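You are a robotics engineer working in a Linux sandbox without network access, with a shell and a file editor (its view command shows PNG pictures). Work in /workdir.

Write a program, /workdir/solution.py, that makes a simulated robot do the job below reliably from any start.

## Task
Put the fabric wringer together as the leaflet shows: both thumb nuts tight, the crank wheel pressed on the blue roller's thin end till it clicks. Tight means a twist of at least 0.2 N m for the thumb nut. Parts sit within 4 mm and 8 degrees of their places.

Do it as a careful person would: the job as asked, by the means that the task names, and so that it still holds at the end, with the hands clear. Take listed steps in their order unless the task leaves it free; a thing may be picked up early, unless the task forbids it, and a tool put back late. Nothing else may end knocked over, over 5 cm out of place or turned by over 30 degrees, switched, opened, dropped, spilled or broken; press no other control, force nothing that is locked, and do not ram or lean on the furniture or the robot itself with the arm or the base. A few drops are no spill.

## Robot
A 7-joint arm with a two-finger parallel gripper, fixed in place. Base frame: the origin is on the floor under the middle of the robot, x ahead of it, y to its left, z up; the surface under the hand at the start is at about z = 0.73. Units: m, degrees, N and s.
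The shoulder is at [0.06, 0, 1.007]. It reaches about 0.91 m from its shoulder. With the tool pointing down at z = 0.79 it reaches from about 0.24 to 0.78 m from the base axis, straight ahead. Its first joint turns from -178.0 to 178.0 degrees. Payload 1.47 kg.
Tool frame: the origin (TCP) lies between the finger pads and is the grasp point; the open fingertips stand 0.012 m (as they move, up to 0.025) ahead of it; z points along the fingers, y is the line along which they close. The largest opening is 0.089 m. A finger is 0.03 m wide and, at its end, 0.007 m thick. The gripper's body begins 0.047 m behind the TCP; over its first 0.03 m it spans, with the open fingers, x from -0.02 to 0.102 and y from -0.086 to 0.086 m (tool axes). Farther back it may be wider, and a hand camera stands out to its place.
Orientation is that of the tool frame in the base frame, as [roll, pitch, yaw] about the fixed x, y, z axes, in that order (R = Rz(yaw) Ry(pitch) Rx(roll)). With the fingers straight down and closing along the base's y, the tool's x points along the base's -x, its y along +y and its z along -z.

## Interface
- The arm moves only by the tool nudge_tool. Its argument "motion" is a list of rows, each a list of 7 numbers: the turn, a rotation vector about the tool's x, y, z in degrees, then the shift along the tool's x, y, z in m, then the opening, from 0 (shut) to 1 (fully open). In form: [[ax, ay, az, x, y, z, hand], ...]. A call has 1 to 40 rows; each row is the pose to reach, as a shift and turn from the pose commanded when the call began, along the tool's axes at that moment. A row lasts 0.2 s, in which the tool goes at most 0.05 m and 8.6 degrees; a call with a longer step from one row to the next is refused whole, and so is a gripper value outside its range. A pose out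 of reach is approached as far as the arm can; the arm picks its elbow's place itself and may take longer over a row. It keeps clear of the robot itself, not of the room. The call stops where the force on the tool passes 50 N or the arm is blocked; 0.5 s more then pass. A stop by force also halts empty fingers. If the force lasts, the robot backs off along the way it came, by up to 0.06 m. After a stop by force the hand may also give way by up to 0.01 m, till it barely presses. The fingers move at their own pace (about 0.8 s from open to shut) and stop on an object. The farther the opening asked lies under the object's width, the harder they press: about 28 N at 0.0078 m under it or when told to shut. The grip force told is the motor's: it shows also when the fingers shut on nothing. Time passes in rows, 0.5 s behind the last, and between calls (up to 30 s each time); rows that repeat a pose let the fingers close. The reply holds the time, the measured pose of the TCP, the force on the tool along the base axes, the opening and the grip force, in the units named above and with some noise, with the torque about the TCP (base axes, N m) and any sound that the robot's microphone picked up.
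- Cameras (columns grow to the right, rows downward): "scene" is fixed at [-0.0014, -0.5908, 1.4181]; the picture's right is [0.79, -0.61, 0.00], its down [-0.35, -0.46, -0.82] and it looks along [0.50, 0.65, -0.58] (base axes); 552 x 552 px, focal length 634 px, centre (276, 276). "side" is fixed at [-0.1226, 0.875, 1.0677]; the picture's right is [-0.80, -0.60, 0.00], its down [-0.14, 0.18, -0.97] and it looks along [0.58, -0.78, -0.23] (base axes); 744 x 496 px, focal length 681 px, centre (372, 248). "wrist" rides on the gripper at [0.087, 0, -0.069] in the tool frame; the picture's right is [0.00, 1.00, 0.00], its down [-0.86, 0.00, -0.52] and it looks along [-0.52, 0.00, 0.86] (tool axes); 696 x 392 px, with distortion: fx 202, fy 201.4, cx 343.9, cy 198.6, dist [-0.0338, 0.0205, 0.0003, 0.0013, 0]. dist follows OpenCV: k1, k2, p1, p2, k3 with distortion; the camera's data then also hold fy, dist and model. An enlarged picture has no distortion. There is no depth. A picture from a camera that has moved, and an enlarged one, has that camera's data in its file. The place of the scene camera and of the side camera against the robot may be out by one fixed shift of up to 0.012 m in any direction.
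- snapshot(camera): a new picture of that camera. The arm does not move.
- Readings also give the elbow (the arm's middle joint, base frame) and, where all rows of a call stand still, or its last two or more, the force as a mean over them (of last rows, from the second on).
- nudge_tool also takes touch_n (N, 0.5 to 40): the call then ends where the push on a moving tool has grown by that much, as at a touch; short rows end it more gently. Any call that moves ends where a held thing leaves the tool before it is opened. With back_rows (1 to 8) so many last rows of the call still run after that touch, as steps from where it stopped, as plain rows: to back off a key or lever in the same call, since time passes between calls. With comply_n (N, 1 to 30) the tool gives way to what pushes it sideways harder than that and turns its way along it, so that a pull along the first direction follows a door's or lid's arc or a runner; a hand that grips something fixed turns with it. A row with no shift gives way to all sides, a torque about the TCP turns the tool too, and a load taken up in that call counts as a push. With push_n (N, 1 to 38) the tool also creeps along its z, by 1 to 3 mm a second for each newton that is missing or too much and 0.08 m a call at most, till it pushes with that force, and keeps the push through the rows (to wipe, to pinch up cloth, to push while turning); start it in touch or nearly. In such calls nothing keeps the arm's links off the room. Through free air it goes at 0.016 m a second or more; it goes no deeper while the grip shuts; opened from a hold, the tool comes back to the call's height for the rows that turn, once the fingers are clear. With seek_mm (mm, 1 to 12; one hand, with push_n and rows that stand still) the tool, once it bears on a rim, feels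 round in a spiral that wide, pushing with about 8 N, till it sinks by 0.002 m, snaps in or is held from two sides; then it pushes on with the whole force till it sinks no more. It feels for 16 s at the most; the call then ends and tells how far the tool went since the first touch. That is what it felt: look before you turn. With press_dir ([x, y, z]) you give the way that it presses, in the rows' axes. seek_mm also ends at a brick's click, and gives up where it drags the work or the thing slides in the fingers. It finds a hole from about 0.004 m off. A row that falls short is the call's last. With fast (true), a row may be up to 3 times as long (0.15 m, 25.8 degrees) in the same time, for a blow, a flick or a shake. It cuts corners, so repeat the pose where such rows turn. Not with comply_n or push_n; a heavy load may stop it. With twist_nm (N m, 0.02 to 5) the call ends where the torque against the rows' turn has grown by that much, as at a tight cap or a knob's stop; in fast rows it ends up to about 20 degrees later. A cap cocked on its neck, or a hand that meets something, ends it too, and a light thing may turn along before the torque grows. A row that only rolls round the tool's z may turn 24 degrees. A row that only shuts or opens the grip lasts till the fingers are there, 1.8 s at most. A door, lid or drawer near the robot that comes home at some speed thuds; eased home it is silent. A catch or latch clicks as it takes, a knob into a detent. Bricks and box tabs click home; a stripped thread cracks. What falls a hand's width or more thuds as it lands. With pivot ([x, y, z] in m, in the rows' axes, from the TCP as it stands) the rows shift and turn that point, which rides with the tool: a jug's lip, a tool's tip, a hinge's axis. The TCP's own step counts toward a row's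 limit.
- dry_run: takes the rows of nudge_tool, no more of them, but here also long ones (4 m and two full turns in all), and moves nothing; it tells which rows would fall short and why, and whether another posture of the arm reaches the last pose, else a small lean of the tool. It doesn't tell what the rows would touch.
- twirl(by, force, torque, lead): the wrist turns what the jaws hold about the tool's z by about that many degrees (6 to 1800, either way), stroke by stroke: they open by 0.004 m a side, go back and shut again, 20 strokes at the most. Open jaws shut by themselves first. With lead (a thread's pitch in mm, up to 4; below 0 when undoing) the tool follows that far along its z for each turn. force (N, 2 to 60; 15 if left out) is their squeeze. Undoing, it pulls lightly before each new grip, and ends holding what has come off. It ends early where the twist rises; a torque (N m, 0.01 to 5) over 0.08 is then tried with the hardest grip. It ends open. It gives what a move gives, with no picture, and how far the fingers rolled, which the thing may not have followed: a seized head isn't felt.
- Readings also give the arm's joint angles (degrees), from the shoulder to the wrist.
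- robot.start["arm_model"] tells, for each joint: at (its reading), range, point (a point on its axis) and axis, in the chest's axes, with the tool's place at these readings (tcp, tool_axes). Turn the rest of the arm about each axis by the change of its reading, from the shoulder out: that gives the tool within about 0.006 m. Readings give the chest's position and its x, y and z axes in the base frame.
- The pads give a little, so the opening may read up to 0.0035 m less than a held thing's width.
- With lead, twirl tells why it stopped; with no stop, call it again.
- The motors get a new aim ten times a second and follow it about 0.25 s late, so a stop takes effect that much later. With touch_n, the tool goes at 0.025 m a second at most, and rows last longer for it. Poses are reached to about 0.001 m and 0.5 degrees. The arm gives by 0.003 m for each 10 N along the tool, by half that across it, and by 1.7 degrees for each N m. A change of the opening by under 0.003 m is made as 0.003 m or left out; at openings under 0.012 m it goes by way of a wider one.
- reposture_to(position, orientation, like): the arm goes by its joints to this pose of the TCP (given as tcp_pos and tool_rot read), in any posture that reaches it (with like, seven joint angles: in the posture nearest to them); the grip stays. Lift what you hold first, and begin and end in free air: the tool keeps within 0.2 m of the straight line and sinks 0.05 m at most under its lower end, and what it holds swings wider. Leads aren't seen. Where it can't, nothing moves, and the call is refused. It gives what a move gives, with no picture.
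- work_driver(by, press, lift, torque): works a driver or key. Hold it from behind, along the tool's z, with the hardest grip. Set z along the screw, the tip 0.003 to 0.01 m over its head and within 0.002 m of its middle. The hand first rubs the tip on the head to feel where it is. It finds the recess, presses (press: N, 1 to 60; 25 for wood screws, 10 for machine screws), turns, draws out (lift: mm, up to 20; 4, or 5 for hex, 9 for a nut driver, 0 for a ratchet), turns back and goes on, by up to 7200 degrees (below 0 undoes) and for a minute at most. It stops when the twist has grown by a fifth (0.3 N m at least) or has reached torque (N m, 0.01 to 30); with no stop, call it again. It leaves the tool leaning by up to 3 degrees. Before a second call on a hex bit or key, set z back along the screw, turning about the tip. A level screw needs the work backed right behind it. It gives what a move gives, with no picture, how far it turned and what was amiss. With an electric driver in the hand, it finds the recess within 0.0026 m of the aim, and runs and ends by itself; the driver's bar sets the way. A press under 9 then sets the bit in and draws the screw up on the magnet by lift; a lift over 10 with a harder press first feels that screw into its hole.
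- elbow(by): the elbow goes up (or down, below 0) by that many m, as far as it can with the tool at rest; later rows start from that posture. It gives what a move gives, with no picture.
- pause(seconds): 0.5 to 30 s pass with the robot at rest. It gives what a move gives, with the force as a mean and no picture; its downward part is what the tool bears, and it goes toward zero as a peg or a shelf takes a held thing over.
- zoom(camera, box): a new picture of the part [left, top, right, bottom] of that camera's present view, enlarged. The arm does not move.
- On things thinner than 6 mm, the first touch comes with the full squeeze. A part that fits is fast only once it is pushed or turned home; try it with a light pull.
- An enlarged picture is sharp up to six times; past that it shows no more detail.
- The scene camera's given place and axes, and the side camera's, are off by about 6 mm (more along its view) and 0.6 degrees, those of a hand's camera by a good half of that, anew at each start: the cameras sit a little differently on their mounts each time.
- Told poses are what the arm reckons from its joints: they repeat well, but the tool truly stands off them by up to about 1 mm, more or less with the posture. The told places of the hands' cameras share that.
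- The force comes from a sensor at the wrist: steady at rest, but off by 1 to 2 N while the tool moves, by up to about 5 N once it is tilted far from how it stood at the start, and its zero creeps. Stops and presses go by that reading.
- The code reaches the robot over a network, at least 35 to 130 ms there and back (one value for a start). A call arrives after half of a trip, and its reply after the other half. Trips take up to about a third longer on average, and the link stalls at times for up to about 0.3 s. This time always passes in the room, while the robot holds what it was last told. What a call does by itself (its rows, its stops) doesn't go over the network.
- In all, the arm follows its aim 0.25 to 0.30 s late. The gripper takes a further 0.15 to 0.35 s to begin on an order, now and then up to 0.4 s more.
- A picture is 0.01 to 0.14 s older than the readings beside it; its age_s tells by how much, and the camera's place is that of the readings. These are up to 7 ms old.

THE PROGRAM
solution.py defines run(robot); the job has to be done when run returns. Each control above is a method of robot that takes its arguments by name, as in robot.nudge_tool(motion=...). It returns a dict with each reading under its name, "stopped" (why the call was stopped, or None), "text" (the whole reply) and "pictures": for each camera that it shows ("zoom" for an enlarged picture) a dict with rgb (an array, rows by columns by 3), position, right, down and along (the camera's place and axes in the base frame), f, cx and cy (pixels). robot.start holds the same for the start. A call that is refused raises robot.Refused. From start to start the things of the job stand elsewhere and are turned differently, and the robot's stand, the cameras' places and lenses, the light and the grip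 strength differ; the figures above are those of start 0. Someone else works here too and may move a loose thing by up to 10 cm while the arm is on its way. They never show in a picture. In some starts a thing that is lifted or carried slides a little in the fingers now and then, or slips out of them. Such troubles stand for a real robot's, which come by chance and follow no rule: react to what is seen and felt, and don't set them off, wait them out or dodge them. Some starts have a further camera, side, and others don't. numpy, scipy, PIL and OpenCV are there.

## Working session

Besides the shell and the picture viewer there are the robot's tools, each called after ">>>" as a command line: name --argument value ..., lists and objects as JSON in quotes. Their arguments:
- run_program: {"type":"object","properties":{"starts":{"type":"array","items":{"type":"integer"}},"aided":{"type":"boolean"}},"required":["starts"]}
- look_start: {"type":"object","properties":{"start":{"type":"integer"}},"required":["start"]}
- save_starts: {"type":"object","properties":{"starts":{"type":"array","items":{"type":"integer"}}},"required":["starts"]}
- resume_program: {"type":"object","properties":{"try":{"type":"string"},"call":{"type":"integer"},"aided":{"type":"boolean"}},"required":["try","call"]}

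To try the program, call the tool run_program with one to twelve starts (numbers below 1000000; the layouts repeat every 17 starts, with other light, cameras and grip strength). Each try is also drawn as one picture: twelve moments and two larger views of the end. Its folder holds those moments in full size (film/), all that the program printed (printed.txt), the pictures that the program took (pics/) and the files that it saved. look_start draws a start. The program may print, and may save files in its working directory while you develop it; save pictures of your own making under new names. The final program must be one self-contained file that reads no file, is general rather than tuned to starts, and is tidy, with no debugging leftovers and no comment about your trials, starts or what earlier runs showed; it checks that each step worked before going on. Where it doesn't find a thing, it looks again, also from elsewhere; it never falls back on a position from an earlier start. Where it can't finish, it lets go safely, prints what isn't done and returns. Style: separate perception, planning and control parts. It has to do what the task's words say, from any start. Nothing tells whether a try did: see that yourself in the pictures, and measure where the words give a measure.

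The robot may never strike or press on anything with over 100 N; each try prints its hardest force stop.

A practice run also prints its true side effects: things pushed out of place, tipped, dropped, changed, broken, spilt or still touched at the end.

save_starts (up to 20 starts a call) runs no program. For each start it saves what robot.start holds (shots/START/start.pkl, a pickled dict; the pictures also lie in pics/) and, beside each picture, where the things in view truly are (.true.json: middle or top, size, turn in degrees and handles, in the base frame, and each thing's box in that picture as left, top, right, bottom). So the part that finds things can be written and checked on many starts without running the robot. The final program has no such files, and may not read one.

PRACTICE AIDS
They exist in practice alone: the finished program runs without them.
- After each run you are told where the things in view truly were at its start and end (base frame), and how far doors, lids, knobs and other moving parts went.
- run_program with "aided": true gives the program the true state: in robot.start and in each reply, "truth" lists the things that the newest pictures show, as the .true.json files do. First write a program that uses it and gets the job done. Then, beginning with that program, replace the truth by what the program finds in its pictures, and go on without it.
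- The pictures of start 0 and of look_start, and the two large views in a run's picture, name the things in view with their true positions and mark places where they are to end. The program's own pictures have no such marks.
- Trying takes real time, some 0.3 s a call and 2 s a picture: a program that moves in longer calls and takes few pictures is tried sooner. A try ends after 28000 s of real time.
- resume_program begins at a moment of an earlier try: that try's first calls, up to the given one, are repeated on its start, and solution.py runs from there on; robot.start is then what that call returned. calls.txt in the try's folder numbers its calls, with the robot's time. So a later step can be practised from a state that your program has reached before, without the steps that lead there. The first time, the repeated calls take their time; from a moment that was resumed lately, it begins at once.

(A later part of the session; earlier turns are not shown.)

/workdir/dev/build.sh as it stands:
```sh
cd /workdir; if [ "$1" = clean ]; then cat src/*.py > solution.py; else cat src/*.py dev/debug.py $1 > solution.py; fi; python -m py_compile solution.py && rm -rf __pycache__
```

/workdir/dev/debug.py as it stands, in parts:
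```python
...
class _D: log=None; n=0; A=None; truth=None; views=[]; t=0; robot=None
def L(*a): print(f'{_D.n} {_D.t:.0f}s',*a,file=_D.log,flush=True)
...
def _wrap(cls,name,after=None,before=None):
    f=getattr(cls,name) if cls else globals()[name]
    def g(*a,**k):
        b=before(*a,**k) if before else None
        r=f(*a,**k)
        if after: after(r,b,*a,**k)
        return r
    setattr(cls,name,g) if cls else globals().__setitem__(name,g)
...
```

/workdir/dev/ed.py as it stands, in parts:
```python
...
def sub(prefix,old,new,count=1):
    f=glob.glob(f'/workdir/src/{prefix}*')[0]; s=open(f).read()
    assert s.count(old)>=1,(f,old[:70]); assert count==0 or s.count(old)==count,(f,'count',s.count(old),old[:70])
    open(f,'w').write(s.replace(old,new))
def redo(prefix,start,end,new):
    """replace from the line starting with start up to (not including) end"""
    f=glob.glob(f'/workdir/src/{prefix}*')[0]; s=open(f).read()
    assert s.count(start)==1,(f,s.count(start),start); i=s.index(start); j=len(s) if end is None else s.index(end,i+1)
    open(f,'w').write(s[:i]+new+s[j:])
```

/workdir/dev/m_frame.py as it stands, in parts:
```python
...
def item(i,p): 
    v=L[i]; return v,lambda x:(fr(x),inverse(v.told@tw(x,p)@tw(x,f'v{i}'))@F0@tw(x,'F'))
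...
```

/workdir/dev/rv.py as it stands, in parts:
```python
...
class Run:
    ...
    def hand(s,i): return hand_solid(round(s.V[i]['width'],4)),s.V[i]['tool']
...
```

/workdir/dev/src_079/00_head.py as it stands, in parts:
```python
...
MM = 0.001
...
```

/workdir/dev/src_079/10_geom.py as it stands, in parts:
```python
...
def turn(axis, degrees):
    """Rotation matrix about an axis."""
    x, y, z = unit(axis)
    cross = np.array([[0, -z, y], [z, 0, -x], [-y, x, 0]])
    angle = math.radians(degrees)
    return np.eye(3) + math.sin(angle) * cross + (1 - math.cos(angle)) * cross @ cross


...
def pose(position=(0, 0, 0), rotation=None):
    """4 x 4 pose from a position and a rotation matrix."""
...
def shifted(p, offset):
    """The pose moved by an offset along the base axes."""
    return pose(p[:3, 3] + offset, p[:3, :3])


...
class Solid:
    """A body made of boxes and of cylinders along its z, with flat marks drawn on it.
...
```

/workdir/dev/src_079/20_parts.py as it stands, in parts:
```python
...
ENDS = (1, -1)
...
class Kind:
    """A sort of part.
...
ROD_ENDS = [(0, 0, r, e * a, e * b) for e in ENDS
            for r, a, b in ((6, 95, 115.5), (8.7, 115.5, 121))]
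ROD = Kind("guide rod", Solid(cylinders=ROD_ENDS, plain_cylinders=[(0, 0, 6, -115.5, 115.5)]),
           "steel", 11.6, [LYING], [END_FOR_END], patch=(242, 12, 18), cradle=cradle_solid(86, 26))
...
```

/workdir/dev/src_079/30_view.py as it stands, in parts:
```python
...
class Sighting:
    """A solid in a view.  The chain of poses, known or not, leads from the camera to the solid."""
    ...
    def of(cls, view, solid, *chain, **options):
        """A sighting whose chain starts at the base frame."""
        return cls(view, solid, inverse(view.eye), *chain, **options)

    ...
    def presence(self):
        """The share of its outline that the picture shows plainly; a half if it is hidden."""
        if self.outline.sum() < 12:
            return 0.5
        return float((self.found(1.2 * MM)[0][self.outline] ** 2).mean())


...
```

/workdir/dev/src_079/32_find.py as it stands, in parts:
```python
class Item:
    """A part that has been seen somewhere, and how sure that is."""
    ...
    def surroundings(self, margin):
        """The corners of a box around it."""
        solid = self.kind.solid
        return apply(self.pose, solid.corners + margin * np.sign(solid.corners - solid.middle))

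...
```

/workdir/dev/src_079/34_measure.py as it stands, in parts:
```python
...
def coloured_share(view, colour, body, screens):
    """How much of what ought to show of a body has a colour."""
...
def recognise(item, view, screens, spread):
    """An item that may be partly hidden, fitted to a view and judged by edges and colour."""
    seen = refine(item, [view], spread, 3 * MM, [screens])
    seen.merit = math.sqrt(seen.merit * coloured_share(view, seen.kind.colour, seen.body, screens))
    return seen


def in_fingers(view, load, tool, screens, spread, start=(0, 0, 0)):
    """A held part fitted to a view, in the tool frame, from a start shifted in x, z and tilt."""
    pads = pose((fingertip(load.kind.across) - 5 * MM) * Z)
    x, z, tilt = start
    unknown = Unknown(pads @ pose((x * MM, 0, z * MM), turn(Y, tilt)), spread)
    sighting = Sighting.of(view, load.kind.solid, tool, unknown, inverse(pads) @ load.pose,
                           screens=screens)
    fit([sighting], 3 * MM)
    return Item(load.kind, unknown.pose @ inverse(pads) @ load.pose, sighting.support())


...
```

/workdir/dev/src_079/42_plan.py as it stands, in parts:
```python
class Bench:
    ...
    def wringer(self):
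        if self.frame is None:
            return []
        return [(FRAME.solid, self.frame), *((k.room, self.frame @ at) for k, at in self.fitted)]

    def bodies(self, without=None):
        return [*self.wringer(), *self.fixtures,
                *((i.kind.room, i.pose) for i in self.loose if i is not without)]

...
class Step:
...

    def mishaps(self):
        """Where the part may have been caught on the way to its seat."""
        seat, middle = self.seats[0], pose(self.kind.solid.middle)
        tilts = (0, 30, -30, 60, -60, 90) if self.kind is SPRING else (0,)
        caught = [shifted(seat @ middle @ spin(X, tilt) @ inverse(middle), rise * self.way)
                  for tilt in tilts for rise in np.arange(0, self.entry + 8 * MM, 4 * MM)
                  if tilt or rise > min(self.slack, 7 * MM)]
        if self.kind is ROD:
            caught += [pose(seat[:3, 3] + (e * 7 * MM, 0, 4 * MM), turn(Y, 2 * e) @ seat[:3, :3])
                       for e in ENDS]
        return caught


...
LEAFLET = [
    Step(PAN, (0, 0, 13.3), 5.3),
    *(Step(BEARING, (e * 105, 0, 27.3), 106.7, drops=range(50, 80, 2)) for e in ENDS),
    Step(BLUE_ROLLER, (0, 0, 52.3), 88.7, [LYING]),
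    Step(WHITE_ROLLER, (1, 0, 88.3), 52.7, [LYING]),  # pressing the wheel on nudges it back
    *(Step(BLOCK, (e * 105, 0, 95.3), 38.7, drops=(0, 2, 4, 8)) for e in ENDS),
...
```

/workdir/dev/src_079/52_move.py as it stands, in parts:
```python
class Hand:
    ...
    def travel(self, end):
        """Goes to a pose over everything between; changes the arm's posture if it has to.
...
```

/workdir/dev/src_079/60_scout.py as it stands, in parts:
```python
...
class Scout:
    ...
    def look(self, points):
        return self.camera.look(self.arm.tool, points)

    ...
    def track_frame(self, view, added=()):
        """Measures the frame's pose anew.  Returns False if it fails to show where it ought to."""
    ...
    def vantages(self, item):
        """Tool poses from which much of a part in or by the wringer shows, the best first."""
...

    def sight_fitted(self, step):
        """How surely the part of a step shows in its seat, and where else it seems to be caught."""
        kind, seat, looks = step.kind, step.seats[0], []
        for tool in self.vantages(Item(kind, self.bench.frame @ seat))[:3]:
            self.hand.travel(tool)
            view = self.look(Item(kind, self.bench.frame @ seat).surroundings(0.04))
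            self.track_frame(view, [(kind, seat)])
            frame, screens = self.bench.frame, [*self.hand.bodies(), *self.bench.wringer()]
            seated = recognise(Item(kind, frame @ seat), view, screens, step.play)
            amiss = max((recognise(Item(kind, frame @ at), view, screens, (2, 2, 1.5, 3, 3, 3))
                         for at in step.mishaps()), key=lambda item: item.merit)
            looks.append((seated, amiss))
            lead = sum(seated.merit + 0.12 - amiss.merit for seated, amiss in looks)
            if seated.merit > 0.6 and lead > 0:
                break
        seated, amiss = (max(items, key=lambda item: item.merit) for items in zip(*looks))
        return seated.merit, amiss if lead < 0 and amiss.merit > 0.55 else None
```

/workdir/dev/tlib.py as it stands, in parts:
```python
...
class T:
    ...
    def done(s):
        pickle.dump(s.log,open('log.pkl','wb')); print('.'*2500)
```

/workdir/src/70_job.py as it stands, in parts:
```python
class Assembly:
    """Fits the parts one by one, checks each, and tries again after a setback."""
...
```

```bash
cd /workdir/dev && cat > e_rod.py <<'EOF'
from ed import *
sub('20_parts','''ROD = Kind("guide rod",''','''ROD_CAPS = [Solid(cylinders=[cap]) for cap in ROD_ENDS[1::2]]
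ROD = Kind("guide rod",''')
sub('34_measure','''def in_fingers(view, load''','''def caps_shown(rod, view, screens):
    """How well the worse of a rod's black caps shows: its shaft looks the same when it has slid."""
    return math.sqrt(min(Sighting.of(view, cap, rod.pose, screens=screens).presence()
                         * coloured_share(view, "black", (cap, rod.pose), screens)
                         for cap in ROD_CAPS))


def in_fingers(view, load''')
sub('42_plan','''    def mishaps(self):
''','''    def good_places(self):
        """Where the part may lie when it is in its seat."""
        slides = (0, 2.5, -2.5) if self.kind is ROD else (0,)
        return [shifted(self.seats[0], slide * MM * X) for slide in slides]

    def mishaps(self):
''')
sub('42_plan','''            caught += [pose(seat[:3, 3] + (e * 7 * MM, 0, 4 * MM), turn(Y, 2 * e) @ seat[:3, :3])
                       for e in ENDS]
''','''            caught += [pose(seat[:3, 3] + (e * slide * MM, 0, 5.1 * MM),
                            turn(Y, 2.8 * e) @ seat[:3, :3]) for e in ENDS for slide in (5, 8, 11)]
''')
sub('42_plan','''        if self.kind is ROD:
            caught +=''','''        if self.kind is ROD:  # one of its caps may rest on a cheek
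            caught +=''')
redo('60_scout','    def sight_fitted(self, step):',None,'''    def sight_fitted(self, step):
        """How surely the part of a step shows in its seat, and where else it seems to be caught."""
        kind, seat, merit, looks = step.kind, step.seats[0], 0, []
        for tool in self.vantages(Item(kind, self.bench.frame @ seat))[:3]:
            self.hand.travel(tool)
            view = self.look(Item(kind, self.bench.frame @ seat).surroundings(0.04))
            self.track_frame(view, [(kind, seat)])
            frame, screens = self.bench.frame, [*self.hand.bodies(), *self.bench.wringer()]
            right = [recognise(Item(kind, frame @ at), view, screens, step.play)
                     for at in step.good_places()]
            wrong = [recognise(Item(kind, frame @ at), view, screens, (2, 2, 1.5, 3, 3, 3))
                     for at in step.mishaps()]
            merit = max(merit, *(item.merit for item in right))
            for rod in right + wrong if kind is ROD else ():
                rod.merit = caps_shown(rod, view, screens)
            seated, amiss = (max(items, key=lambda item: item.merit) for items in (right, wrong))
            looks.append((seated.merit + 0.12 - amiss.merit, amiss))
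            lead = sum(margin for margin, _ in looks)
            if seated.merit > 0.6 and lead > 0:
                break
        amiss = max((item for _, item in looks), key=lambda item: item.merit)
        return merit, amiss if lead < 0 and amiss.merit > 0.55 else None
''')
EOF
python e_rod.py && cd .. && tail -c 300 src/60_scout.py && head -c 100 src/70_job.py | od -c | head -3 && cat dev/debug.py
```

```text
2 - amiss.merit, amiss))
            lead = sum(margin for margin, _ in looks)
            if seated.merit > 0.6 and lead > 0:
                break
        amiss = max((item for _, item in looks), key=lambda item: item.merit)
        return merit, amiss if lead < 0 and amiss.merit > 0.55 else None
0000000  \n  \n   c   l   a   s   s       A   s   s   e   m   b   l   y
0000020   :  \n                   "   "   "   F   i   t   s       t   h
0000040   e       p   a   r   t   s       o   n   e       b   y       o


# ---------------- development logging ----------------
import time as _time, pickle as _pickle, traceback as _tb, sys as _sys, os as _os
np.set_printoptions(precision=1,suppress=True,linewidth=200)
class _D: log=None; n=0; A=None; truth=None; views=[]; t=0; robot=None
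def L(*a): print(f'{_D.n} {_D.t:.0f}s',*a,file=_D.log,flush=True)
_KIND={'wringer frame':FRAME,'drip pan':PAN,'blue drive roller':BLUE_ROLLER,'white roller':WHITE_ROLLER,'top bar':BAR,'brass bearing':BEARING,'pressure block':BLOCK,'red spring':SPRING,'guide rod':ROD,'thumb nut':NUT,'crank wheel':WHEEL}
class _Robot:
    def __init__(s,r): s.r=r; s.start=r.start; s.Refused=r.Refused
    def __getattr__(s,name):
        def call(**k):
            r=getattr(s.r,name)(**k); _D.n+=1; _D.t=r.get('time_s',_D.t)
            if name=='zoom':
                if 'truth' in r: _D.truth=r['truth'] if isinstance(r['truth'],list) else r['truth']['things']
                z=r['pictures']['zoom']; A=_D.A
                _D.views.append(dict(n=_D.n,pic={q:z[q] for q in z if q!='rgb'},tool=A.arm.tool,width=A.arm.width,mount=A.scout.camera.mount,balance=A.scout.camera.balance,frame=A.bench.frame,height=A.bench.height,
                  fitted=[(q.name,p) for q,p in A.bench.fitted],loose=[(i.kind.name,i.pose,i.merit) for i in A.bench.loose],load=A.hand.load and (A.hand.load.kind.name,A.hand.load.pose),truth=_D.truth,by=_sys._getframe(3).f_code.co_name))
            odd=[l for l in r.get('text','').split('\n') if l.startswith('heard') or 'out of reach' in l or 'leant' in l or (l.startswith('hardest') and l!=getattr(_D,'hard',''))]
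            for l in odd:
                if l.startswith('hardest'): _D.hard=l
            if (r.get('stopped') and 'as much as was asked' not in r['stopped']) or (odd and name!='dry_run'): L('  !',name,r.get('stopped'),*odd)
            if name=='dry_run' and 'every row is in reach' not in r['text']: L('  dry',r['text'][:160])
            return r
        return call
def _true(kind,near):
    c=[t for t in _D.truth or [] if _KIND.get(t['name']) is kind]
    if not c: return ''
    t=min(c,key=lambda t:np.linalg.norm(t['centre']-near)); return f"true{(t['centre']-near)*1e3} tilt{t['tilt']}"
def _wrap(cls,name,after=None,before=None):
    f=getattr(cls,name) if cls else globals()[name]
    def g(*a,**k):
        b=before(*a,**k) if before else None
        r=f(*a,**k)
        if after: after(r,b,*a,**k)
        return r
    setattr(cls,name,g) if cls else globals().__setitem__(name,g)
def _d(a,b): m=inverse(a)@b; return f'{m[:3,3]*1e3}{rotation_vector(m[:3,:3])}'
def _tilt(T): return round(angle_between(T[:3,2],-Z))
def _fr(s):
    p=inverse(_D.A.bench.frame)@s.tool if _D.A.bench.frame is not None else s.tool
    return p[:3,3]*1e3
_wrap(Scout,'calibrate',lambda r,b,s,f:L('calib',_d(np.eye(4),s.camera.mount),s.bench.frame[:3,3]*1e3))
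_wrap(Scout,'touch_base',lambda r,b,s:L('touch',_d(np.eye(4),s.camera.mount),s.bench.frame[:3,3]*1e3))
_wrap(Scout,'survey',lambda r,b,s,*a,**k:L('survey',*[f'{i.kind.name.split()[-1]}{i.merit*100:.0f}' for i in s.bench.loose]))
_wrap(Scout,'confirm',lambda r,b,s,i,o:L(' confirm',i.kind.name,f'pic{len(_D.views)-1}',_d(b,i.pose),'up',round(i.pose[2,2],2),'z',round((i.pose[2,3]-s.bench.height)*1e3,1),_true(i.kind,i.middle)),lambda s,i,o:i.pose)

def _ml(r,l,T,tag):
    mid=np.vstack(l.kind.room.hulls); mid=(mid.min(0)+mid.max(0))/2; c=[t for t in _D.truth or [] if _KIND.get(t['name']) is l.kind]; e=''
    if c: t=min(c,key=lambda t:np.linalg.norm(t['centre']-T[:3,3])); e=f"true{(apply(inverse(T),t['centre'])-apply(r.pose,mid))*1e3} tilt{t['tilt']}"
    L('  load',f'pic{len(_D.views)-1}',round(r.merit,2),_d(pose(.015*Z),r.pose@inverse(l.pose)@pose(.015*Z)),e,tag)
_wrap(Hold,'__init__',lambda r,b,s,l,v,T,*a:_ml(s.load,l,T,f'hold {s.looks[1].merit:.2f}'))
_wrap(Hold,'review',lambda r,b,s,v,T,*a:_ml(r[0],s.load,T,'SLID' if r[1] else ''))
_wrap(None,'locate',lambda r,b,*a:L('  locate',r and (r.kind.name,round(float(r.merit),2))))
_refine=refine
def refine(item,*a,**k):
    r=_refine(item,*a,**k); _D.last=r; return r
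_wrap(Scout,'track_frame',lambda r,b,s,v,*a:L('  frame',f'pic{len(_D.views)-1}',round(_D.last.merit,2),round(_D.last.share,2),_d(b,_D.last.pose)),lambda s,v,*a:s.bench.frame)
_D.rec=[]
_wrap(None,'recognise',lambda r,b,*a:_D.rec.append((len(_D.views)-1,r.merit)))
def _sf(r,b,s,st):
    per={}
    for p,m in _D.rec: per.setdefault(p,[]).append(m)
    _D.rec=[]
    L(' fitted',st.kind.name,round(r[0],2),r[1] and _d(s.bench.frame@st.seats[0],r[1].pose),*[f'pic{p}:{m[0]:.2f}/{max(m[1:]):.2f}' for p,m in per.items()],_true(st.kind,apply(s.bench.frame@st.seats[0],st.kind.solid.middle)))
_wrap(Scout,'sight_fitted',_sf)
_wrap(Arm,'feel',lambda r,b,s,t,*a:L('  feel',r,'from',b[0],'at',_fr(s),'off',_D.A.bench.frame[:3,:3].T@(s.tool[:3,3]-t[:3,3])*1e3,'F',s.force-b[1],'T',np.round((s.torque-b[2])*100),'w',s.width),lambda s,t,*a:(_D.A.bench.frame[:3,:3].T@(s.tool[:3,3]-s.aim[:3,3])*1e3,s.force,s.torque))
_wrap(Arm,'push',lambda r,b,s,d,n,k=0:L('  push',n,k,s.text.split('stopped')[-1][:150].replace('\n',' ') if k else '','at',_fr(s),'F',s.force-b[0],'T',np.round((s.torque-b[1])*100),'turn',rotation_vector(s.tool[:3,:3]@b[2][:3,:3].T),'w',s.width),lambda s,*a:(s.force,s.torque,s.tool))
_wrap(Assembly,'ease_in',lambda r,b,s,st,seat,rise:L('  ease',r,round(rise*1e3,1),(apply(inverse(s.bench.frame)@s.arm.tool,s.hand.load.pose[:3,3])-seat[:3,3])*1e3))
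_wrap(Arm,'twirl',lambda r,b,s,*a:L('  twirl',r,_fr(s),))
_wrap(Arm,'reposture',lambda r,b,s,*a:L('  reposture',r,s.joints))
_wrap(Hand,'grip',None,lambda s,i,p:L(' pick',i.kind.name,'cost',round(p.cost,1),'tilt',_tilt(p.pick),_tilt(p.goal@p.grip.pose),'drop',round(p.drop*1e3),'open',round(p.opening*1e3),s.arm.joints.round()))
_NAMED={k.name:k for k in [FRAME]+LONG_KINDS+SMALL_KINDS}
_D.states={}; _D.resume=None
def _items(l): return [(i.kind.name,i.pose,i.merit) for i in l]
def _state(A):
    b=A.bench; c=A.scout.camera
    return dict(start=_D.start,tool0=_D.tool0,mount=c.mount,balance=c.balance,bench={k:v for k,v in b.__dict__.items() if k not in('fitted','loose','fixtures','overturned')},
      fitted=[(k.name,p) for k,p in b.fitted],loose=_items(b.loose),doubted=_items(A.scout.doubted),
      cradles=[(next((k.name for k in LONG_KINDS if k.cradle is s),None),p) for s,p in b.fixtures],aim=A.arm.aim,opening=A.arm.opening)
def _step(s,st):
    L('STEP',st.kind.name,s.attempt)
    if not s.hand.load: _D.states[_D.n]=_pickle.dumps(_state(s))
_wrap(Assembly,'fit',None,_step)
_wrap(Assembly,'take_note',None,lambda s,e:L('SETBACK',_sys.exc_info()[1],[f.name for f in _tb.extract_tb(_sys.exc_info()[2]) if f.name!='g'][1:]))
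_init=Assembly.__init__
def _i(s,r):
    S=_D.resume; _D.A=s
    if S is None:
        w=r.start['pictures']['wrist']
        _D.start={k:r.start[k] for k in('arm_model','chest position','chest axes')}; _D.start['pictures']={'wrist':{k:w[k] for k in w if k!='rgb'}}
        _init(s,r); _D.tool0=s.arm.tool; return
    _D.start=S['start']; _D.tool0=S['tool0']
    r.start={**r.r.pause(seconds=0.5),**S['start']}; _D.n+=1; r.start['pictures']={'wrist':{**S['start']['pictures']['wrist'],'rgb':np.full((392,696,3),128,np.uint8)}}
    _init(s,r); c=s.scout.camera; c.told=inverse(S['tool0'])@c.lens.told; s.planner.eye=c.told[:3,3]; c.mount=S['mount']; c.balance=S['balance']
    b=s.bench; b.__dict__.update(S['bench']); b.fitted=[(_NAMED[n],p) for n,p in S['fitted']]
    b.loose,s.scout.doubted=([Item(_NAMED[n],p,m) for n,p,m in S[k]] for k in('loose','doubted'))
    b.fixtures=[(_NAMED[n].cradle if n else STAND,p) for n,p in S['cradles']]; s.arm.aim=S['aim']; s.arm.opening=S['opening']
    s.get_ready=lambda:None
Assembly.__init__=_i
_run=run
def run(robot):
    _D.log=open('log.txt','w'); t0=_time.time()
    try: _run(_Robot(robot))
    finally:
        _pickle.dump(_D.views,open('views.pkl','wb')); _pickle.dump(_D.states,open('states.pkl','wb')); print('real',round(_time.time()-t0),'cpu',round(_time.process_time()))
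_wrap(Hand,'drag',lambda r,b,s,i,t,w:L(' drag',i.kind.name,w*1e3))
_wrap(Scout,'inspect',None,lambda s,i:L(' inspect',i.kind.name))
_wrap(Assembly,'set_down',None,lambda s,g:L(' set_down',g[:3,3]*1e3))
_wrap(Scout,'refind_frame',lambda r,b,s:L(' refind',_d(b,s.bench.frame)),lambda s:s.bench.frame)
_wrap(Scout,'feel_floor',lambda r,b,s:L('  floor',round(r*1e3,1)))
_wrap(Arm,'rub',lambda r,b,s,*a:L('  rub',_fr(s),s.force-b),lambda s,*a:s.force)
_wrap(Assembly,'turn_wringer',lambda r,b,s,g:L(' turned',_d(g,s.bench.frame),_true(FRAME,s.bench.frame[:3,3]+.08*Z)))
_wrap(None,'skew',lambda r,b,*a:L('  skew',round(r,1),a,_D.A.arm.force,_D.A.arm.torque))
_wrap(Scout,'search_wringer',lambda r,b,s,k:L('in wringer',*[f'{i.kind.name.split()[-1]}{i.merit*100:.0f}{apply(inverse(s.bench.frame),i.middle)*1e3}{_true(k,i.middle)}' for i in s.bench.loose if i.kind is k]))
_fit=Assembly.fit
def _skip(s,st):
    if _D.resume is not None and LEAFLET.index(st)<len(s.bench.fitted): return
    _fit(s,st)
Assembly.fit=_skip
_wrap(Sighting,'presence',lambda r,b,s:L('  presence',round(r,2)))
_wrap(Scout,'lies_reversed',lambda r,b,s,i:L(' reversed',r))
_wrap(None,'way_up',lambda r,b,n,vs,sc:L('  way_up',round(r[2,2],2),[round(float((Sighting.of(v,COLLAR,min(r,r@COLLAR_OVER,key=lambda a:a[2,2]),screens=h).found(.6*MM)[0]**2).mean()),2) for v,h in zip(vs,sc)]))
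```

```bash
cd /workdir && cat > dev/x_14.py <<'EOF'
# all but the nuts and the wheel; each rod is first put in about 6 mm off along its length
_fit4=Assembly.fit
_D.skip=(10,11,14)
def _f(s,st):
    if LEAFLET.index(st) in _D.skip: return
    _fit4(s,st)
Assembly.fit=_f
_en=Assembly.enter; _D.done=set()
def _e(s,step,seat,stop):
    n=LEAFLET.index(step)
    if step.kind is ROD and n not in _D.done:
        _D.done.add(n); slack=step.slack; step.slack=12*MM
        s.OFFSETS=np.array([((6 if n==12 else -7),0)])*MM; L('FORCED OFFSET')
        try: _en(s,step,seat,stop)
        finally: step.slack=slack; del s.OFFSETS
    else: _en(s,step,seat,stop)
Assembly.enter=_e
_cs=caps_shown; _D.caps=[]
def caps_shown(*a):
    r=_cs(*a); _D.caps.append(r); return r
def _sf2(r,b,s,st):
    if st.kind is ROD:
        k=3+len(st.mishaps()); c=np.array(_D.caps).reshape(-1,k); _D.caps=[]
        L(' CAPS',*[f'{row[:3].max():.2f}/{row[3:].max():.2f}' for row in c])
_wrap(Scout,'sight_fitted',_sf2)
EOF
sed -i "s/^_wrap(Sighting,'presence'.*$//" dev/debug.py && bash dev/build.sh dev/x_14.py
```

```text
(no output)
```

>>> run_program --starts '[9,20]' --aided true

```text
start 9: the program ran to its end; ended at 1058 s after 659 calls; force stops 0; side effects: none; picture: runs/081_start9/film.png
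truly, at the start (base frame, m): wringer frame middle [0.421, 0.355, 0.819], turned -44.0 degrees; drip pan middle [0.615, 0.082, 0.747], turned -44.0 degrees; blue drive roller middle [0.202, 0.553, 0.764], turned -134.0 degrees; white roller middle [0.245, 0.612, 0.764], turned -134.0 degrees; top bar middle [0.125, 0.489, 0.745], turned -44.0 degrees; brass bearing middle [0.425, 0.19, 0.748], turned 28.0 degrees; pressure block middle [0.486, 0.204, 0.752], turned -31.0 degrees; red spring middle [0.309, 0.314, 0.749], turned 108.0 degrees; guide rod middle [0.653, 0.163, 0.757], turned 46.0 degrees; brass bearing middle [0.265, 0.232, 0.748], turned -44.0 degrees; pressure block middle [0.292, 0.168, 0.752], turned 25.0 degrees; red spring middle [0.324, 0.141, 0.749], turned -152.0 degrees; guide rod middle [0.687, 0.198, 0.757], turned 46.0 degrees; thumb nut middle [0.464, 0.096, 0.746], turned -44.0 degrees; thumb nut middle [0.509, 0.053, 0.746], turned -44.0 degrees; crank wheel middle [0.574, -0.018, 0.767], turned -44.0 degrees
truly, at the end (base frame, m): wringer frame middle [0.421, 0.355, 0.819], turned -44.0 degrees; drip pan middle [0.419, 0.355, 0.76], turned -44.0 degrees; blue drive roller middle [0.429, 0.348, 0.791], turned -134.0 degrees; white roller middle [0.422, 0.354, 0.827], turned 45.0 degrees; top bar middle [0.421, 0.356, 0.879], turned 136.0 degrees; brass bearing middle [0.496, 0.281, 0.775], turned -44.0 degrees; pressure block middle [0.345, 0.427, 0.847], turned 136.0 degrees; red spring middle [0.496, 0.282, 0.862], turned 39.0 degrees; guide rod middle [0.447, 0.393, 0.813], turned -132.0 degrees; brass bearing middle [0.345, 0.428, 0.775], turned -45.0 degrees; pressure block middle [0.496, 0.282, 0.847], turned -45.0 degrees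; red spring middle [0.345, 0.427, 0.862], turned -140.0 degrees; guide rod middle [0.523, 0.477, 0.739], turned 47.0 degrees; thumb nut middle [0.464, 0.096, 0.746], turned -44.0 degrees; thumb nut middle [0.509, 0.053, 0.746], turned -44.0 degrees; crank wheel middle [0.603, -0.009, 0.767], turned -43.0 degrees
bearing: it has slid in the fingers
pressure block: it has slid in the fingers
guide rod: it doesn't sit right
guide rod: it doesn't sit right
guide rod: the hand can't get at it
guide rod: the hand can't get at it
guide rod: it doesn't sit right
guide rod: the hand can't get at it
guide rod: it isn't where it was seen
guide rod: the hand can't get at it
guide rod: it isn't where it was seen
Not fitted: thumb nut, thumb nut, guide rod, guide rod, crank wheel
real 1136 cpu 277

start 20: the program ran to its end; ended at 1012 s after 612 calls; force stops 0; side effects: none; picture: runs/081_start20/film.png
truly, at the start (base frame, m): wringer frame middle [0.437, 0.465, 0.819], turned -45.0 degrees; drip pan middle [0.628, 0.189, 0.747], turned -45.0 degrees; blue drive roller middle [0.221, 0.667, 0.764], turned -135.0 degrees; white roller middle [0.265, 0.725, 0.764], turned -135.0 degrees; top bar middle [0.144, 0.603, 0.745], turned -45.0 degrees; brass bearing middle [0.322, 0.276, 0.748], turned 129.0 degrees; pressure block middle [0.39, 0.204, 0.752], turned 25.0 degrees; red spring middle [0.243, 0.424, 0.749], turned -4.0 degrees; guide rod middle [0.667, 0.271, 0.757], turned 45.0 degrees; brass bearing middle [0.277, 0.338, 0.748], turned 147.0 degrees; pressure block middle [0.32, 0.364, 0.752], turned -51.0 degrees; red spring middle [0.442, 0.315, 0.749], turned -128.0 degrees; guide rod middle [0.701, 0.305, 0.757], turned 45.0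 degrees; thumb nut middle [0.535, 0.325, 0.746], turned -50.0 degrees; thumb nut middle [0.521, 0.162, 0.746], turned -45.0 degrees; crank wheel middle [0.585, 0.091, 0.767], turned -45.0 degrees
truly, at the end (base frame, m): wringer frame middle [0.437, 0.465, 0.819], turned -45.0 degrees; drip pan middle [0.438, 0.465, 0.76], turned 135.0 degrees; blue drive roller middle [0.444, 0.458, 0.791], turned -135.0 degrees; white roller middle [0.438, 0.465, 0.827], turned -135.0 degrees; top bar middle [0.437, 0.464, 0.879], turned -45.0 degrees; brass bearing middle [0.511, 0.391, 0.775], turned 136.0 degrees; pressure block middle [0.362, 0.539, 0.847], turned -45.0 degrees; red spring middle [0.511, 0.392, 0.862], turned -31.0 degrees; guide rod middle [0.465, 0.502, 0.814], turned 23.0 degrees; brass bearing middle [0.363, 0.54, 0.775], turned 133.0 degrees; pressure block middle [0.512, 0.391, 0.847], turned -44.0 degrees; red spring middle [0.362, 0.539, 0.862], turned -92.0 degrees; guide rod middle [0.41, 0.429, 0.814], turned 52.0 degrees; thumb nut middle [0.535, 0.325, 0.746], turned -50.0 degrees; thumb nut middle [0.521, 0.162, 0.746], turned -45.0 degrees; crank wheel middle [0.585, 0.091, 0.767], turned -45.0 degrees
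bearing: the part left the fingers
guide rod: it doesn't sit right
guide rod: the fingers met something on the way down
guide rod: the fingers met something on the way down
guide rod: the fingers met something on the way down
guide rod: it doesn't sit right
guide rod: the hand can't get at it
guide rod: it isn't where it was seen
guide rod: the hand can't get at it
guide rod: it isn't where it was seen
Not fitted: thumb nut, guide rod, guide rod, crank wheel
real 1045 cpu 263
```

```bash
cd /workdir && for r in 081_start9 081_start20; do echo == $r; awk '/STEP guide rod 1/{f=1} f' runs/$r/log.txt | cut -c1-230 | grep -v "  frame\|  locate" | head -90; done
```

```text
== 081_start9
434 611s STEP guide rod 1
440 648s  confirm guide rod pic88 [0.8 0.5 1.3][ 0.2 -0.   0. ] up 0.0 z 16.8 true[0.2 0.2 0.9] tilt90
440 648s  pick guide rod cost 2.4 tilt 0 35 drop 0 open 28 [13. 38.  0. 83. -0. 59. 57.]
444 655s   feel False from [ 0.  -0.7 -0.6] at [326.7  23.9  38.3] off [ 0.2 -0.7 -0.6] F [0.3 0.2 0.1] T [-3.  3.  1.] w 0.0273
446 656s   load pic89 0.74 [-0.2  0.2 -0. ][-0.  -0.   0.1] true[ 0.2  0.1 -0.9] tilt90 hold 0.78
451 668s   load pic90 0.63 [ 0.  -0.1 -0. ][ 0.  -0.  -0.1] true[ 0.9 -0.1 -1. ] tilt90 
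453 672s   load pic91 0.73 [ 0.1 -0.1 -0. ][ 0.  -0.  -0.1] true[ 1.   0.1 -0.6] tilt90 
453 672s FORCED OFFSET
456 676s   feel True from [ 0.2 -1.2  0.1] at [-32.6  56.5  91.9] off [ 0.5 -1.   5. ] F [-0.7 -1.4  0.9] T [-19. -15. -16.] w 0.0119
456 676s   ease True 0.0 [-5.3 -0.7  5.3]
457 677s   push 5 0  at [-33.4  55.7  88.9] F [-0.5  0.   1.5] T [ -2.  -1. -11.] turn [-0.4 -0.4 -0. ] w 0.0119
459 679s   ! nudge_tool None out of reach, approached as far as the arm can: row 1 (row 1: the arm is stretched; short by 0.003 m and 0.0 degrees)
469 691s  fitted guide rod 0.69 [-2.8 -3.2 -5.2][ 1.6 -1.9 -0. ] pic92:0.53/0.77 pic93:0.54/0.75 pic94:0.69/0.77 true[-4.7  2.9  3.8] tilt92
469 691s  CAPS 0.42/0.73 0.41/0.74 0.43/0.77
472 694s  refind [-0.1 -0.3  0.1][0.  0.  0.1]
481 704s  fitted guide rod 0.71 [-3.7 -3.  -5.5][ 1.5 -1.9 -0. ] pic96:0.65/0.76 pic97:0.71/0.75 pic98:0.66/0.78 true[-4.5  3.8  4.5] tilt92
481 704s  CAPS 0.42/0.72 0.43/0.75 0.40/0.71
481 704s  inspect guide rod
487 708s  confirm guide rod pic100 [-0.1 -0.1  0. ][0.1 0.1 0. ] up 0.04 z 75.1 true[-0.6  0.  -0.5] tilt92
487 708s SETBACK it doesn't sit right ['_f', '_skip', 'fit', 'check']
487 708s STEP guide rod 2
493 747s  confirm guide rod pic102 [0.4 1.1 1.4][-0.2 -0.  -0. ] up 0.0 z 17.4 true[-0.2 -1.1  0.3] tilt90
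493 747s  pick guide rod cost 3.6 tilt 0 13 drop 22 open 28 [21. 48. -9. 66.  7. 67. 56.]
497 753s   feel False from [-0.4  1.   1. ] at [326.9  72.8  39.3] off [0.5 0.4 0.7] F [ 0.4 -0.2 -0.3] T [3. 5. 0.] w 0.0281
499 754s   load pic103 0.75 [-0.3  0.2 -0. ][-0.  -0.1 -0.1] true[ 0.9 -0.3 -0.3] tilt90 hold 0.71
503 763s   load pic104 0.78 [ 0.1  0.1 -0. ][-0.  0. -0.] true[ 1.  -0.3 -0.7] tilt90 
505 766s   load pic105 0.72 [ 0.  -0.1 -0. ][ 0.  0. -0.] true[ 0.9 -0.2 -0.5] tilt90 
508 770s   feel False from [-0.3 -0.3 -0.1] at [ 27.9  53.6 113.8] off [ 0.3 -0.7  0.2] F [ 1.  -0.7  1. ] T [-5. -4.  2.] w 0.0116
508 770s   ease True 22.0 [ 0.3 -0.5 22.2]
520 782s  fitted guide rod 0.66 [-2.8 -3.4 -8.2][ 2.  -2.4 -0. ] pic106:0.49/0.76 pic107:0.48/0.77 pic108:0.42/0.78 true[-5.5  4.8  3. ] tilt93
520 782s  CAPS 0.38/0.71 0.40/0.73 0.40/0.78
523 785s  refind [0.3 0.6 0.4][0.  0.  0.1]
532 795s  fitted guide rod 0.66 [-3.7 -3.3 -8.6][ 1.8 -2.2 -0. ] pic110:0.48/0.77 pic111:0.47/0.78 pic112:0.51/0.78 true[-5.6  5.7  3.4] tilt93
532 795s  CAPS 0.39/0.73 0.41/0.77 0.37/0.74
532 795s  inspect guide rod
538 800s  confirm guide rod pic114 [0.3 0.1 0.4][-0.1 -0.1 -0. ] up 0.05 z 74.9 true[ 0.4  0.2 -1.3] tilt93
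538 800s SETBACK it doesn't sit right ['_f', '_skip', 'fit', 'check']
538 800s STEP guide rod 3
538 800s SETBACK the hand can't get at it ['_f', '_skip', 'fit', 'put_in', 'fetch']
538 800s STEP guide rod 4
538 800s SETBACK the hand can't get at it ['_f', '_skip', 'fit', 'put_in', 'fetch']
538 800s STEP guide rod 5
547 832s  fitted guide rod 0.64 [-2.2 -3.3 -8.2][ 2.5 -2.9 -0. ] pic115:0.63/0.78 pic116:0.43/0.76 pic117:0.45/0.74 true[-5.2  3.8  2. ] tilt93
547 832s  CAPS 0.36/0.73 0.38/0.72 0.27/0.77
550 836s  refind [ 1.  -0.4 -0.6][0. 0. 0.]
559 845s  fitted guide rod 0.67 [-4.  -3.5 -8.6][ 2.  -2.4 -0. ] pic119:0.46/0.76 pic120:0.49/0.76 pic121:0.62/0.79 true[-5.3  5.6  3.9] tilt93
559 845s  CAPS 0.40/0.74 0.42/0.78 0.37/0.76
559 845s  inspect guide rod
565 850s  confirm guide rod pic123 [ 0.5 -0.1  0.4][-0.2 -0.2  0. ] up 0.05 z 74.8 true[ 0.8  0.2 -1.1] tilt93
565 850s SETBACK it doesn't sit right ['_f', '_skip', 'fit', 'check']
565 850s STEP guide rod 6
565 850s SETBACK the hand can't get at it ['_f', '_skip', 'fit', 'put_in', 'fetch']
565 850s STEP guide rod 7
596 904s survey wheel91 nut89 nut82 rod56
602 913s in wringer rod56[ -4.1 155.2  18.4]true[ -2.7   8.  -18. ] tilt90 rod41[-23.   41.6  36.8]true[13.9 -7.6 37.6] tilt93
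608 948s SETBACK it isn't where it was seen ['_f', '_skip', 'fit', 'put_in', 'fetch', 'take', 'approach', 'confirm']
608 948s STEP guide rod 8
608 948s  inspect guide rod
614 960s  confirm guide rod pic139 [ -1.8   5.8 -15.7][0.9 0.  0. ] up -0.0 z 37.9 true[ 6.8  7.5 35.7] tilt93
614 960s SETBACK the hand can't get at it ['_f', '_skip', 'fit', 'put_in', 'fetch']
614 960s STEP guide rod 9
645 1011s survey wheel90 nut86 nut78 rod43 rod41
651 1019s in wringer rod50[-35.3  41.7  31.8]true[ 22.6 -16.2  42.6] tilt93 rod43[-17.5 154.8  18.8]true[  7.2  -1.1 -18.4] tilt90
657 1054s SETBACK it isn't where it was seen ['_f', '_skip', 'fit', 'put_in', 'fetch', 'take', 'approach', 'confirm']
== 081_start20
370 494s STEP guide rod 1
376 531s  confirm guide rod pic79 [ 0.3 -0.6  0.4][ 0. -0. -0.] up 0.0 z 18.1 true[ 0.3 -1.  -0.8] tilt90
376 531s  pick guide rod cost 3.9 tilt 0 12 drop 22 open 28 [24. 48. -4. 66.  4. 67. 66.]
380 538s   feel False from [-0.2 -1.4 -0.4] at [326.8  27.2  38.8] off [ 0.1 -0.8 -0.6] F [-0.2 -0.1  0.1] T [ 1. -2.  1.] w 0.0272
382 539s   load pic80 0.76 [0. 0. 0.][-0.   0.1  0.3] true[0.3 0.5 0.8] tilt90 hold 0.75
386 548s   load pic81 0.85 [ 0.1 -0.2 -0. ][ 0. -0.  0.] true[ 0.8 -0.   0.6] tilt90 
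388 550s   load pic82 0.79 [-0.  -0.2  0. ][0. 0. 0.] true[0.7 0.6 0.7] tilt90 
388 550s FORCED OFFSET
391 555s   feel False from [ 0.1 -0.2 -0.1] at [ 21.2  52.9 111.2] off [-0.1 -0.9 -1.1] F [-0.3 -0.3  0.1] T [ 5. -4. -2.] w 0.0116
391 555s   ease True 22.0 [-5.9 -0.5 21. ]
403 569s  fitted guide rod 0.67 None pic83:0.44/0.67 pic84:0.67/0.67 pic85:0.65/0.69 true[-3.8  4.9  3.6] tilt88
403 569s  CAPS 0.52/0.64 0.38/0.43 0.42/0.50
403 569s STEP guide rod 1
409 600s  confirm guide rod pic87 [0.5 0.5 0.5][ 0.1 -0.  -0. ] up 0.0 z 17.9 true[ 0.7 -1.4 -0.6] tilt90
409 600s  pick guide rod cost 2.9 tilt 0 35 drop 0 open 28 [26. 59. -6. 47.  5. 75. 67.]
413 607s   feel False from [ 0.2 -1.2 -0.6] at [326.5  74.   38.2] off [ 0.4 -0.8 -0.4] F [0.  0.1 0.3] T [-1.  2.  0.] w 0.0281
415 608s   load pic88 0.73 [-0.1 -0.3  0. ][0.  0.1 0.4] true[0.9 0.8 0.6] tilt90 hold 0.73
420 621s   load pic89 0.8 [ 0.2  0.4 -0. ][0.  0.  0.1] true[-0.2  0.2  0.6] tilt90 
422 625s   load pic90 0.8 [ 0.5 -0.   0. ][0. 0. 0.] true[-0.5  0.4  1. ] tilt90 
422 625s FORCED OFFSET
425 629s   feel True from [ 0.  -0.9 -0.4] at [-19.1 -56.7  95.3] off [ 0.7 -0.   7.4] F [0.4 0.3 0.1] T [ 5. -1. -5.] w 0.012
425 629s   ease True 0.0 [7.7 0.2 7.8]
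426 630s   push 5 0  at [-19.7 -56.5  93.4] F [ 0.1 -0.2  3.2] T [ 23.  24. -12.] turn [ 0.6  0.4 -0.2] w 0.012
438 651s  fitted guide rod 0.74 [-4.5  3.6  8.4][1.9 2.7 0. ] pic91:0.50/0.81 pic92:0.74/0.77 pic93:0.43/0.81 true[ 5.5 -5.3  4.9] tilt88
438 651s  CAPS 0.36/0.71 0.44/0.80 0.46/0.79
441 658s  refind [-0.  -1.8  1.3][0.  0.  0.1]
450 670s  fitted guide rod 0.69 [-2.2  4.5  5.9][1.2 1.7 0. ] pic95:0.69/0.75 pic96:0.38/0.80 pic97:0.53/0.69 true[ 6.  -3.3  3.7] tilt88
450 670s  CAPS 0.44/0.77 0.35/0.71 0.31/0.46
450 670s  inspect guide rod
456 675s  confirm guide rod pic99 [-0.4 -0.3 -0.1][ 0. -0.  0.] up -0.04 z 75.2 true[ 0.9 -0.3 -0.9] tilt88
456 675s SETBACK it doesn't sit right ['_f', '_skip', 'fit', 'check']
456 675s STEP guide rod 2
462 699s  confirm guide rod pic101 [ 0.2 -0.9  0.6][ 0.4  1.  -0. ] up -0.05 z 74.5 true[ 0.9  0.5 -0.2] tilt88
462 699s  pick guide rod cost 8.0 tilt 50 40 drop 0 open 19 [130.  31. -83. 153. -32. -35. -35.]
466 707s   feel True from [-0.  -0.1 -0.3] at [-19.1 -61.  103.2] off [ 0.6 -0.2 14. ] F [-0.   0.  -0.1] T [ 1. -1. -2.] w 0.018
466 707s SETBACK the fingers met something on the way down ['_f', '_skip', 'fit', 'put_in', 'fetch', 'take', 'grip']
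467 709s STEP guide rod 3
474 748s  confirm guide rod pic103 [ 0.8  0.3 -0.5][ 0.1 -0.1 -0. ] up -0.05 z 74.1 true[ 0.7 -0.4  0.2] tilt88
474 748s  pick guide rod cost 7.0 tilt 40 40 drop 0 open 19 [ 173.   -3. -121.  150.   21.  -13.   75.]
478 757s   feel True from [-0.1  0.1  0.4] at [ 34.  -57.1 101.2] off [ 0.3  0.  12.7] F [ 0.1 -0.1 -0.1] T [ 4. -2.  0.] w 0.018
478 757s SETBACK the fingers met something on the way down ['_f', '_skip', 'fit', 'put_in', 'fetch', 'take', 'grip']
479 758s STEP guide rod 4
486 785s  confirm guide rod pic105 [-0.  -0.2  0.6][ 0. -0.  0.] up -0.05 z 73.9 true[0.4 0.2 0.4] tilt88
486 785s  pick guide rod cost 9.6 tilt 60 15 drop 22 open 19 [116.  33. -61. 158.  -5. -53. -53.]
490 793s   feel True from [-0.2 -0.1 -0.2] at [-19.  -62.7 104.3] off [ 0.9 -0.5 18.6] F [-0.5 -0.8  1.1] T [2. 1. 0.] w 0.018
490 793s SETBACK the fingers met something on the way down ['_f', '_skip', 'fit', 'put_in', 'fetch', 'take', 'grip']
491 794s STEP guide rod 5
500 812s  fitted guide rod 0.66 [-3.6  3.8  6. ][1.1 1.4 0. ] pic106:0.52/0.80 pic107:0.53/0.51 pic108:0.47/0.82 true[ 5.5 -5.4  4.7] tilt88
500 812s  CAPS 0.37/0.73 0.38/0.53 0.49/0.80
503 820s  refind [ 0.3 -1.3  1. ][0.  0.  0.2]
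512 831s  fitted guide rod 0.67 [-2.   4.1  6.1][1.6 2.  0. ] pic110:0.61/0.74 pic111:0.50/0.81 pic112:0.57/0.78 true[ 5.9 -3.2  3.4] tilt88
512 831s  CAPS 0.37/0.70 0.39/0.73 0.37/0.71
512 831s  inspect guide rod
518 836s  confirm guide rod pic114 [-0.2 -0.   0.3][-0.  0.  0.] up -0.04 z 75.2 true[ 0.2  0.  -0.9] tilt88
518 836s SETBACK it doesn't sit right ['_f', '_skip', 'fit', 'check']
518 836s STEP guide rod 6
518 836s SETBACK the hand can't get at it ['_f', '_skip', 'fit', 'put_in', 'fetch']
518 836s STEP guide rod 7
524 868s SETBACK it isn't where it was seen ['_f', '_skip', 'fit', 'put_in', 'fetch', 'take', 'approach', 'confirm']
524 868s STEP guide rod 8
555 916s survey nut92 wheel91 nut87 rod46
561 925s in wringer rod59[-8.  48.6 80.8]true[-0.4 -2.  -6.9] tilt88
561 925s  inspect guide rod
567 932s  confirm guide rod pic130 [ 8.   1.1 -0.4][-0.2 -0.  -0. ] up 0.0 z 73.2 true[ 0.  -1.   1.1] tilt88
567 932s SETBACK the hand can't get at it ['_f', '_skip', 'fit', 'put_in', 'fetch']
567 932s STEP guide rod 9
598 990s survey nut93 wheel92 nut87 rod45
604 999s in wringer rod46[-79.5  45.2  34.6]true[ 52.2 -50.6  39.3] tilt88
604 999s  inspect guide rod
610 1008s SETBACK it isn't where it was seen ['_f', '_skip', 'fit', 'put_in', 'fetch', 'inspect', 'confirm']
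```

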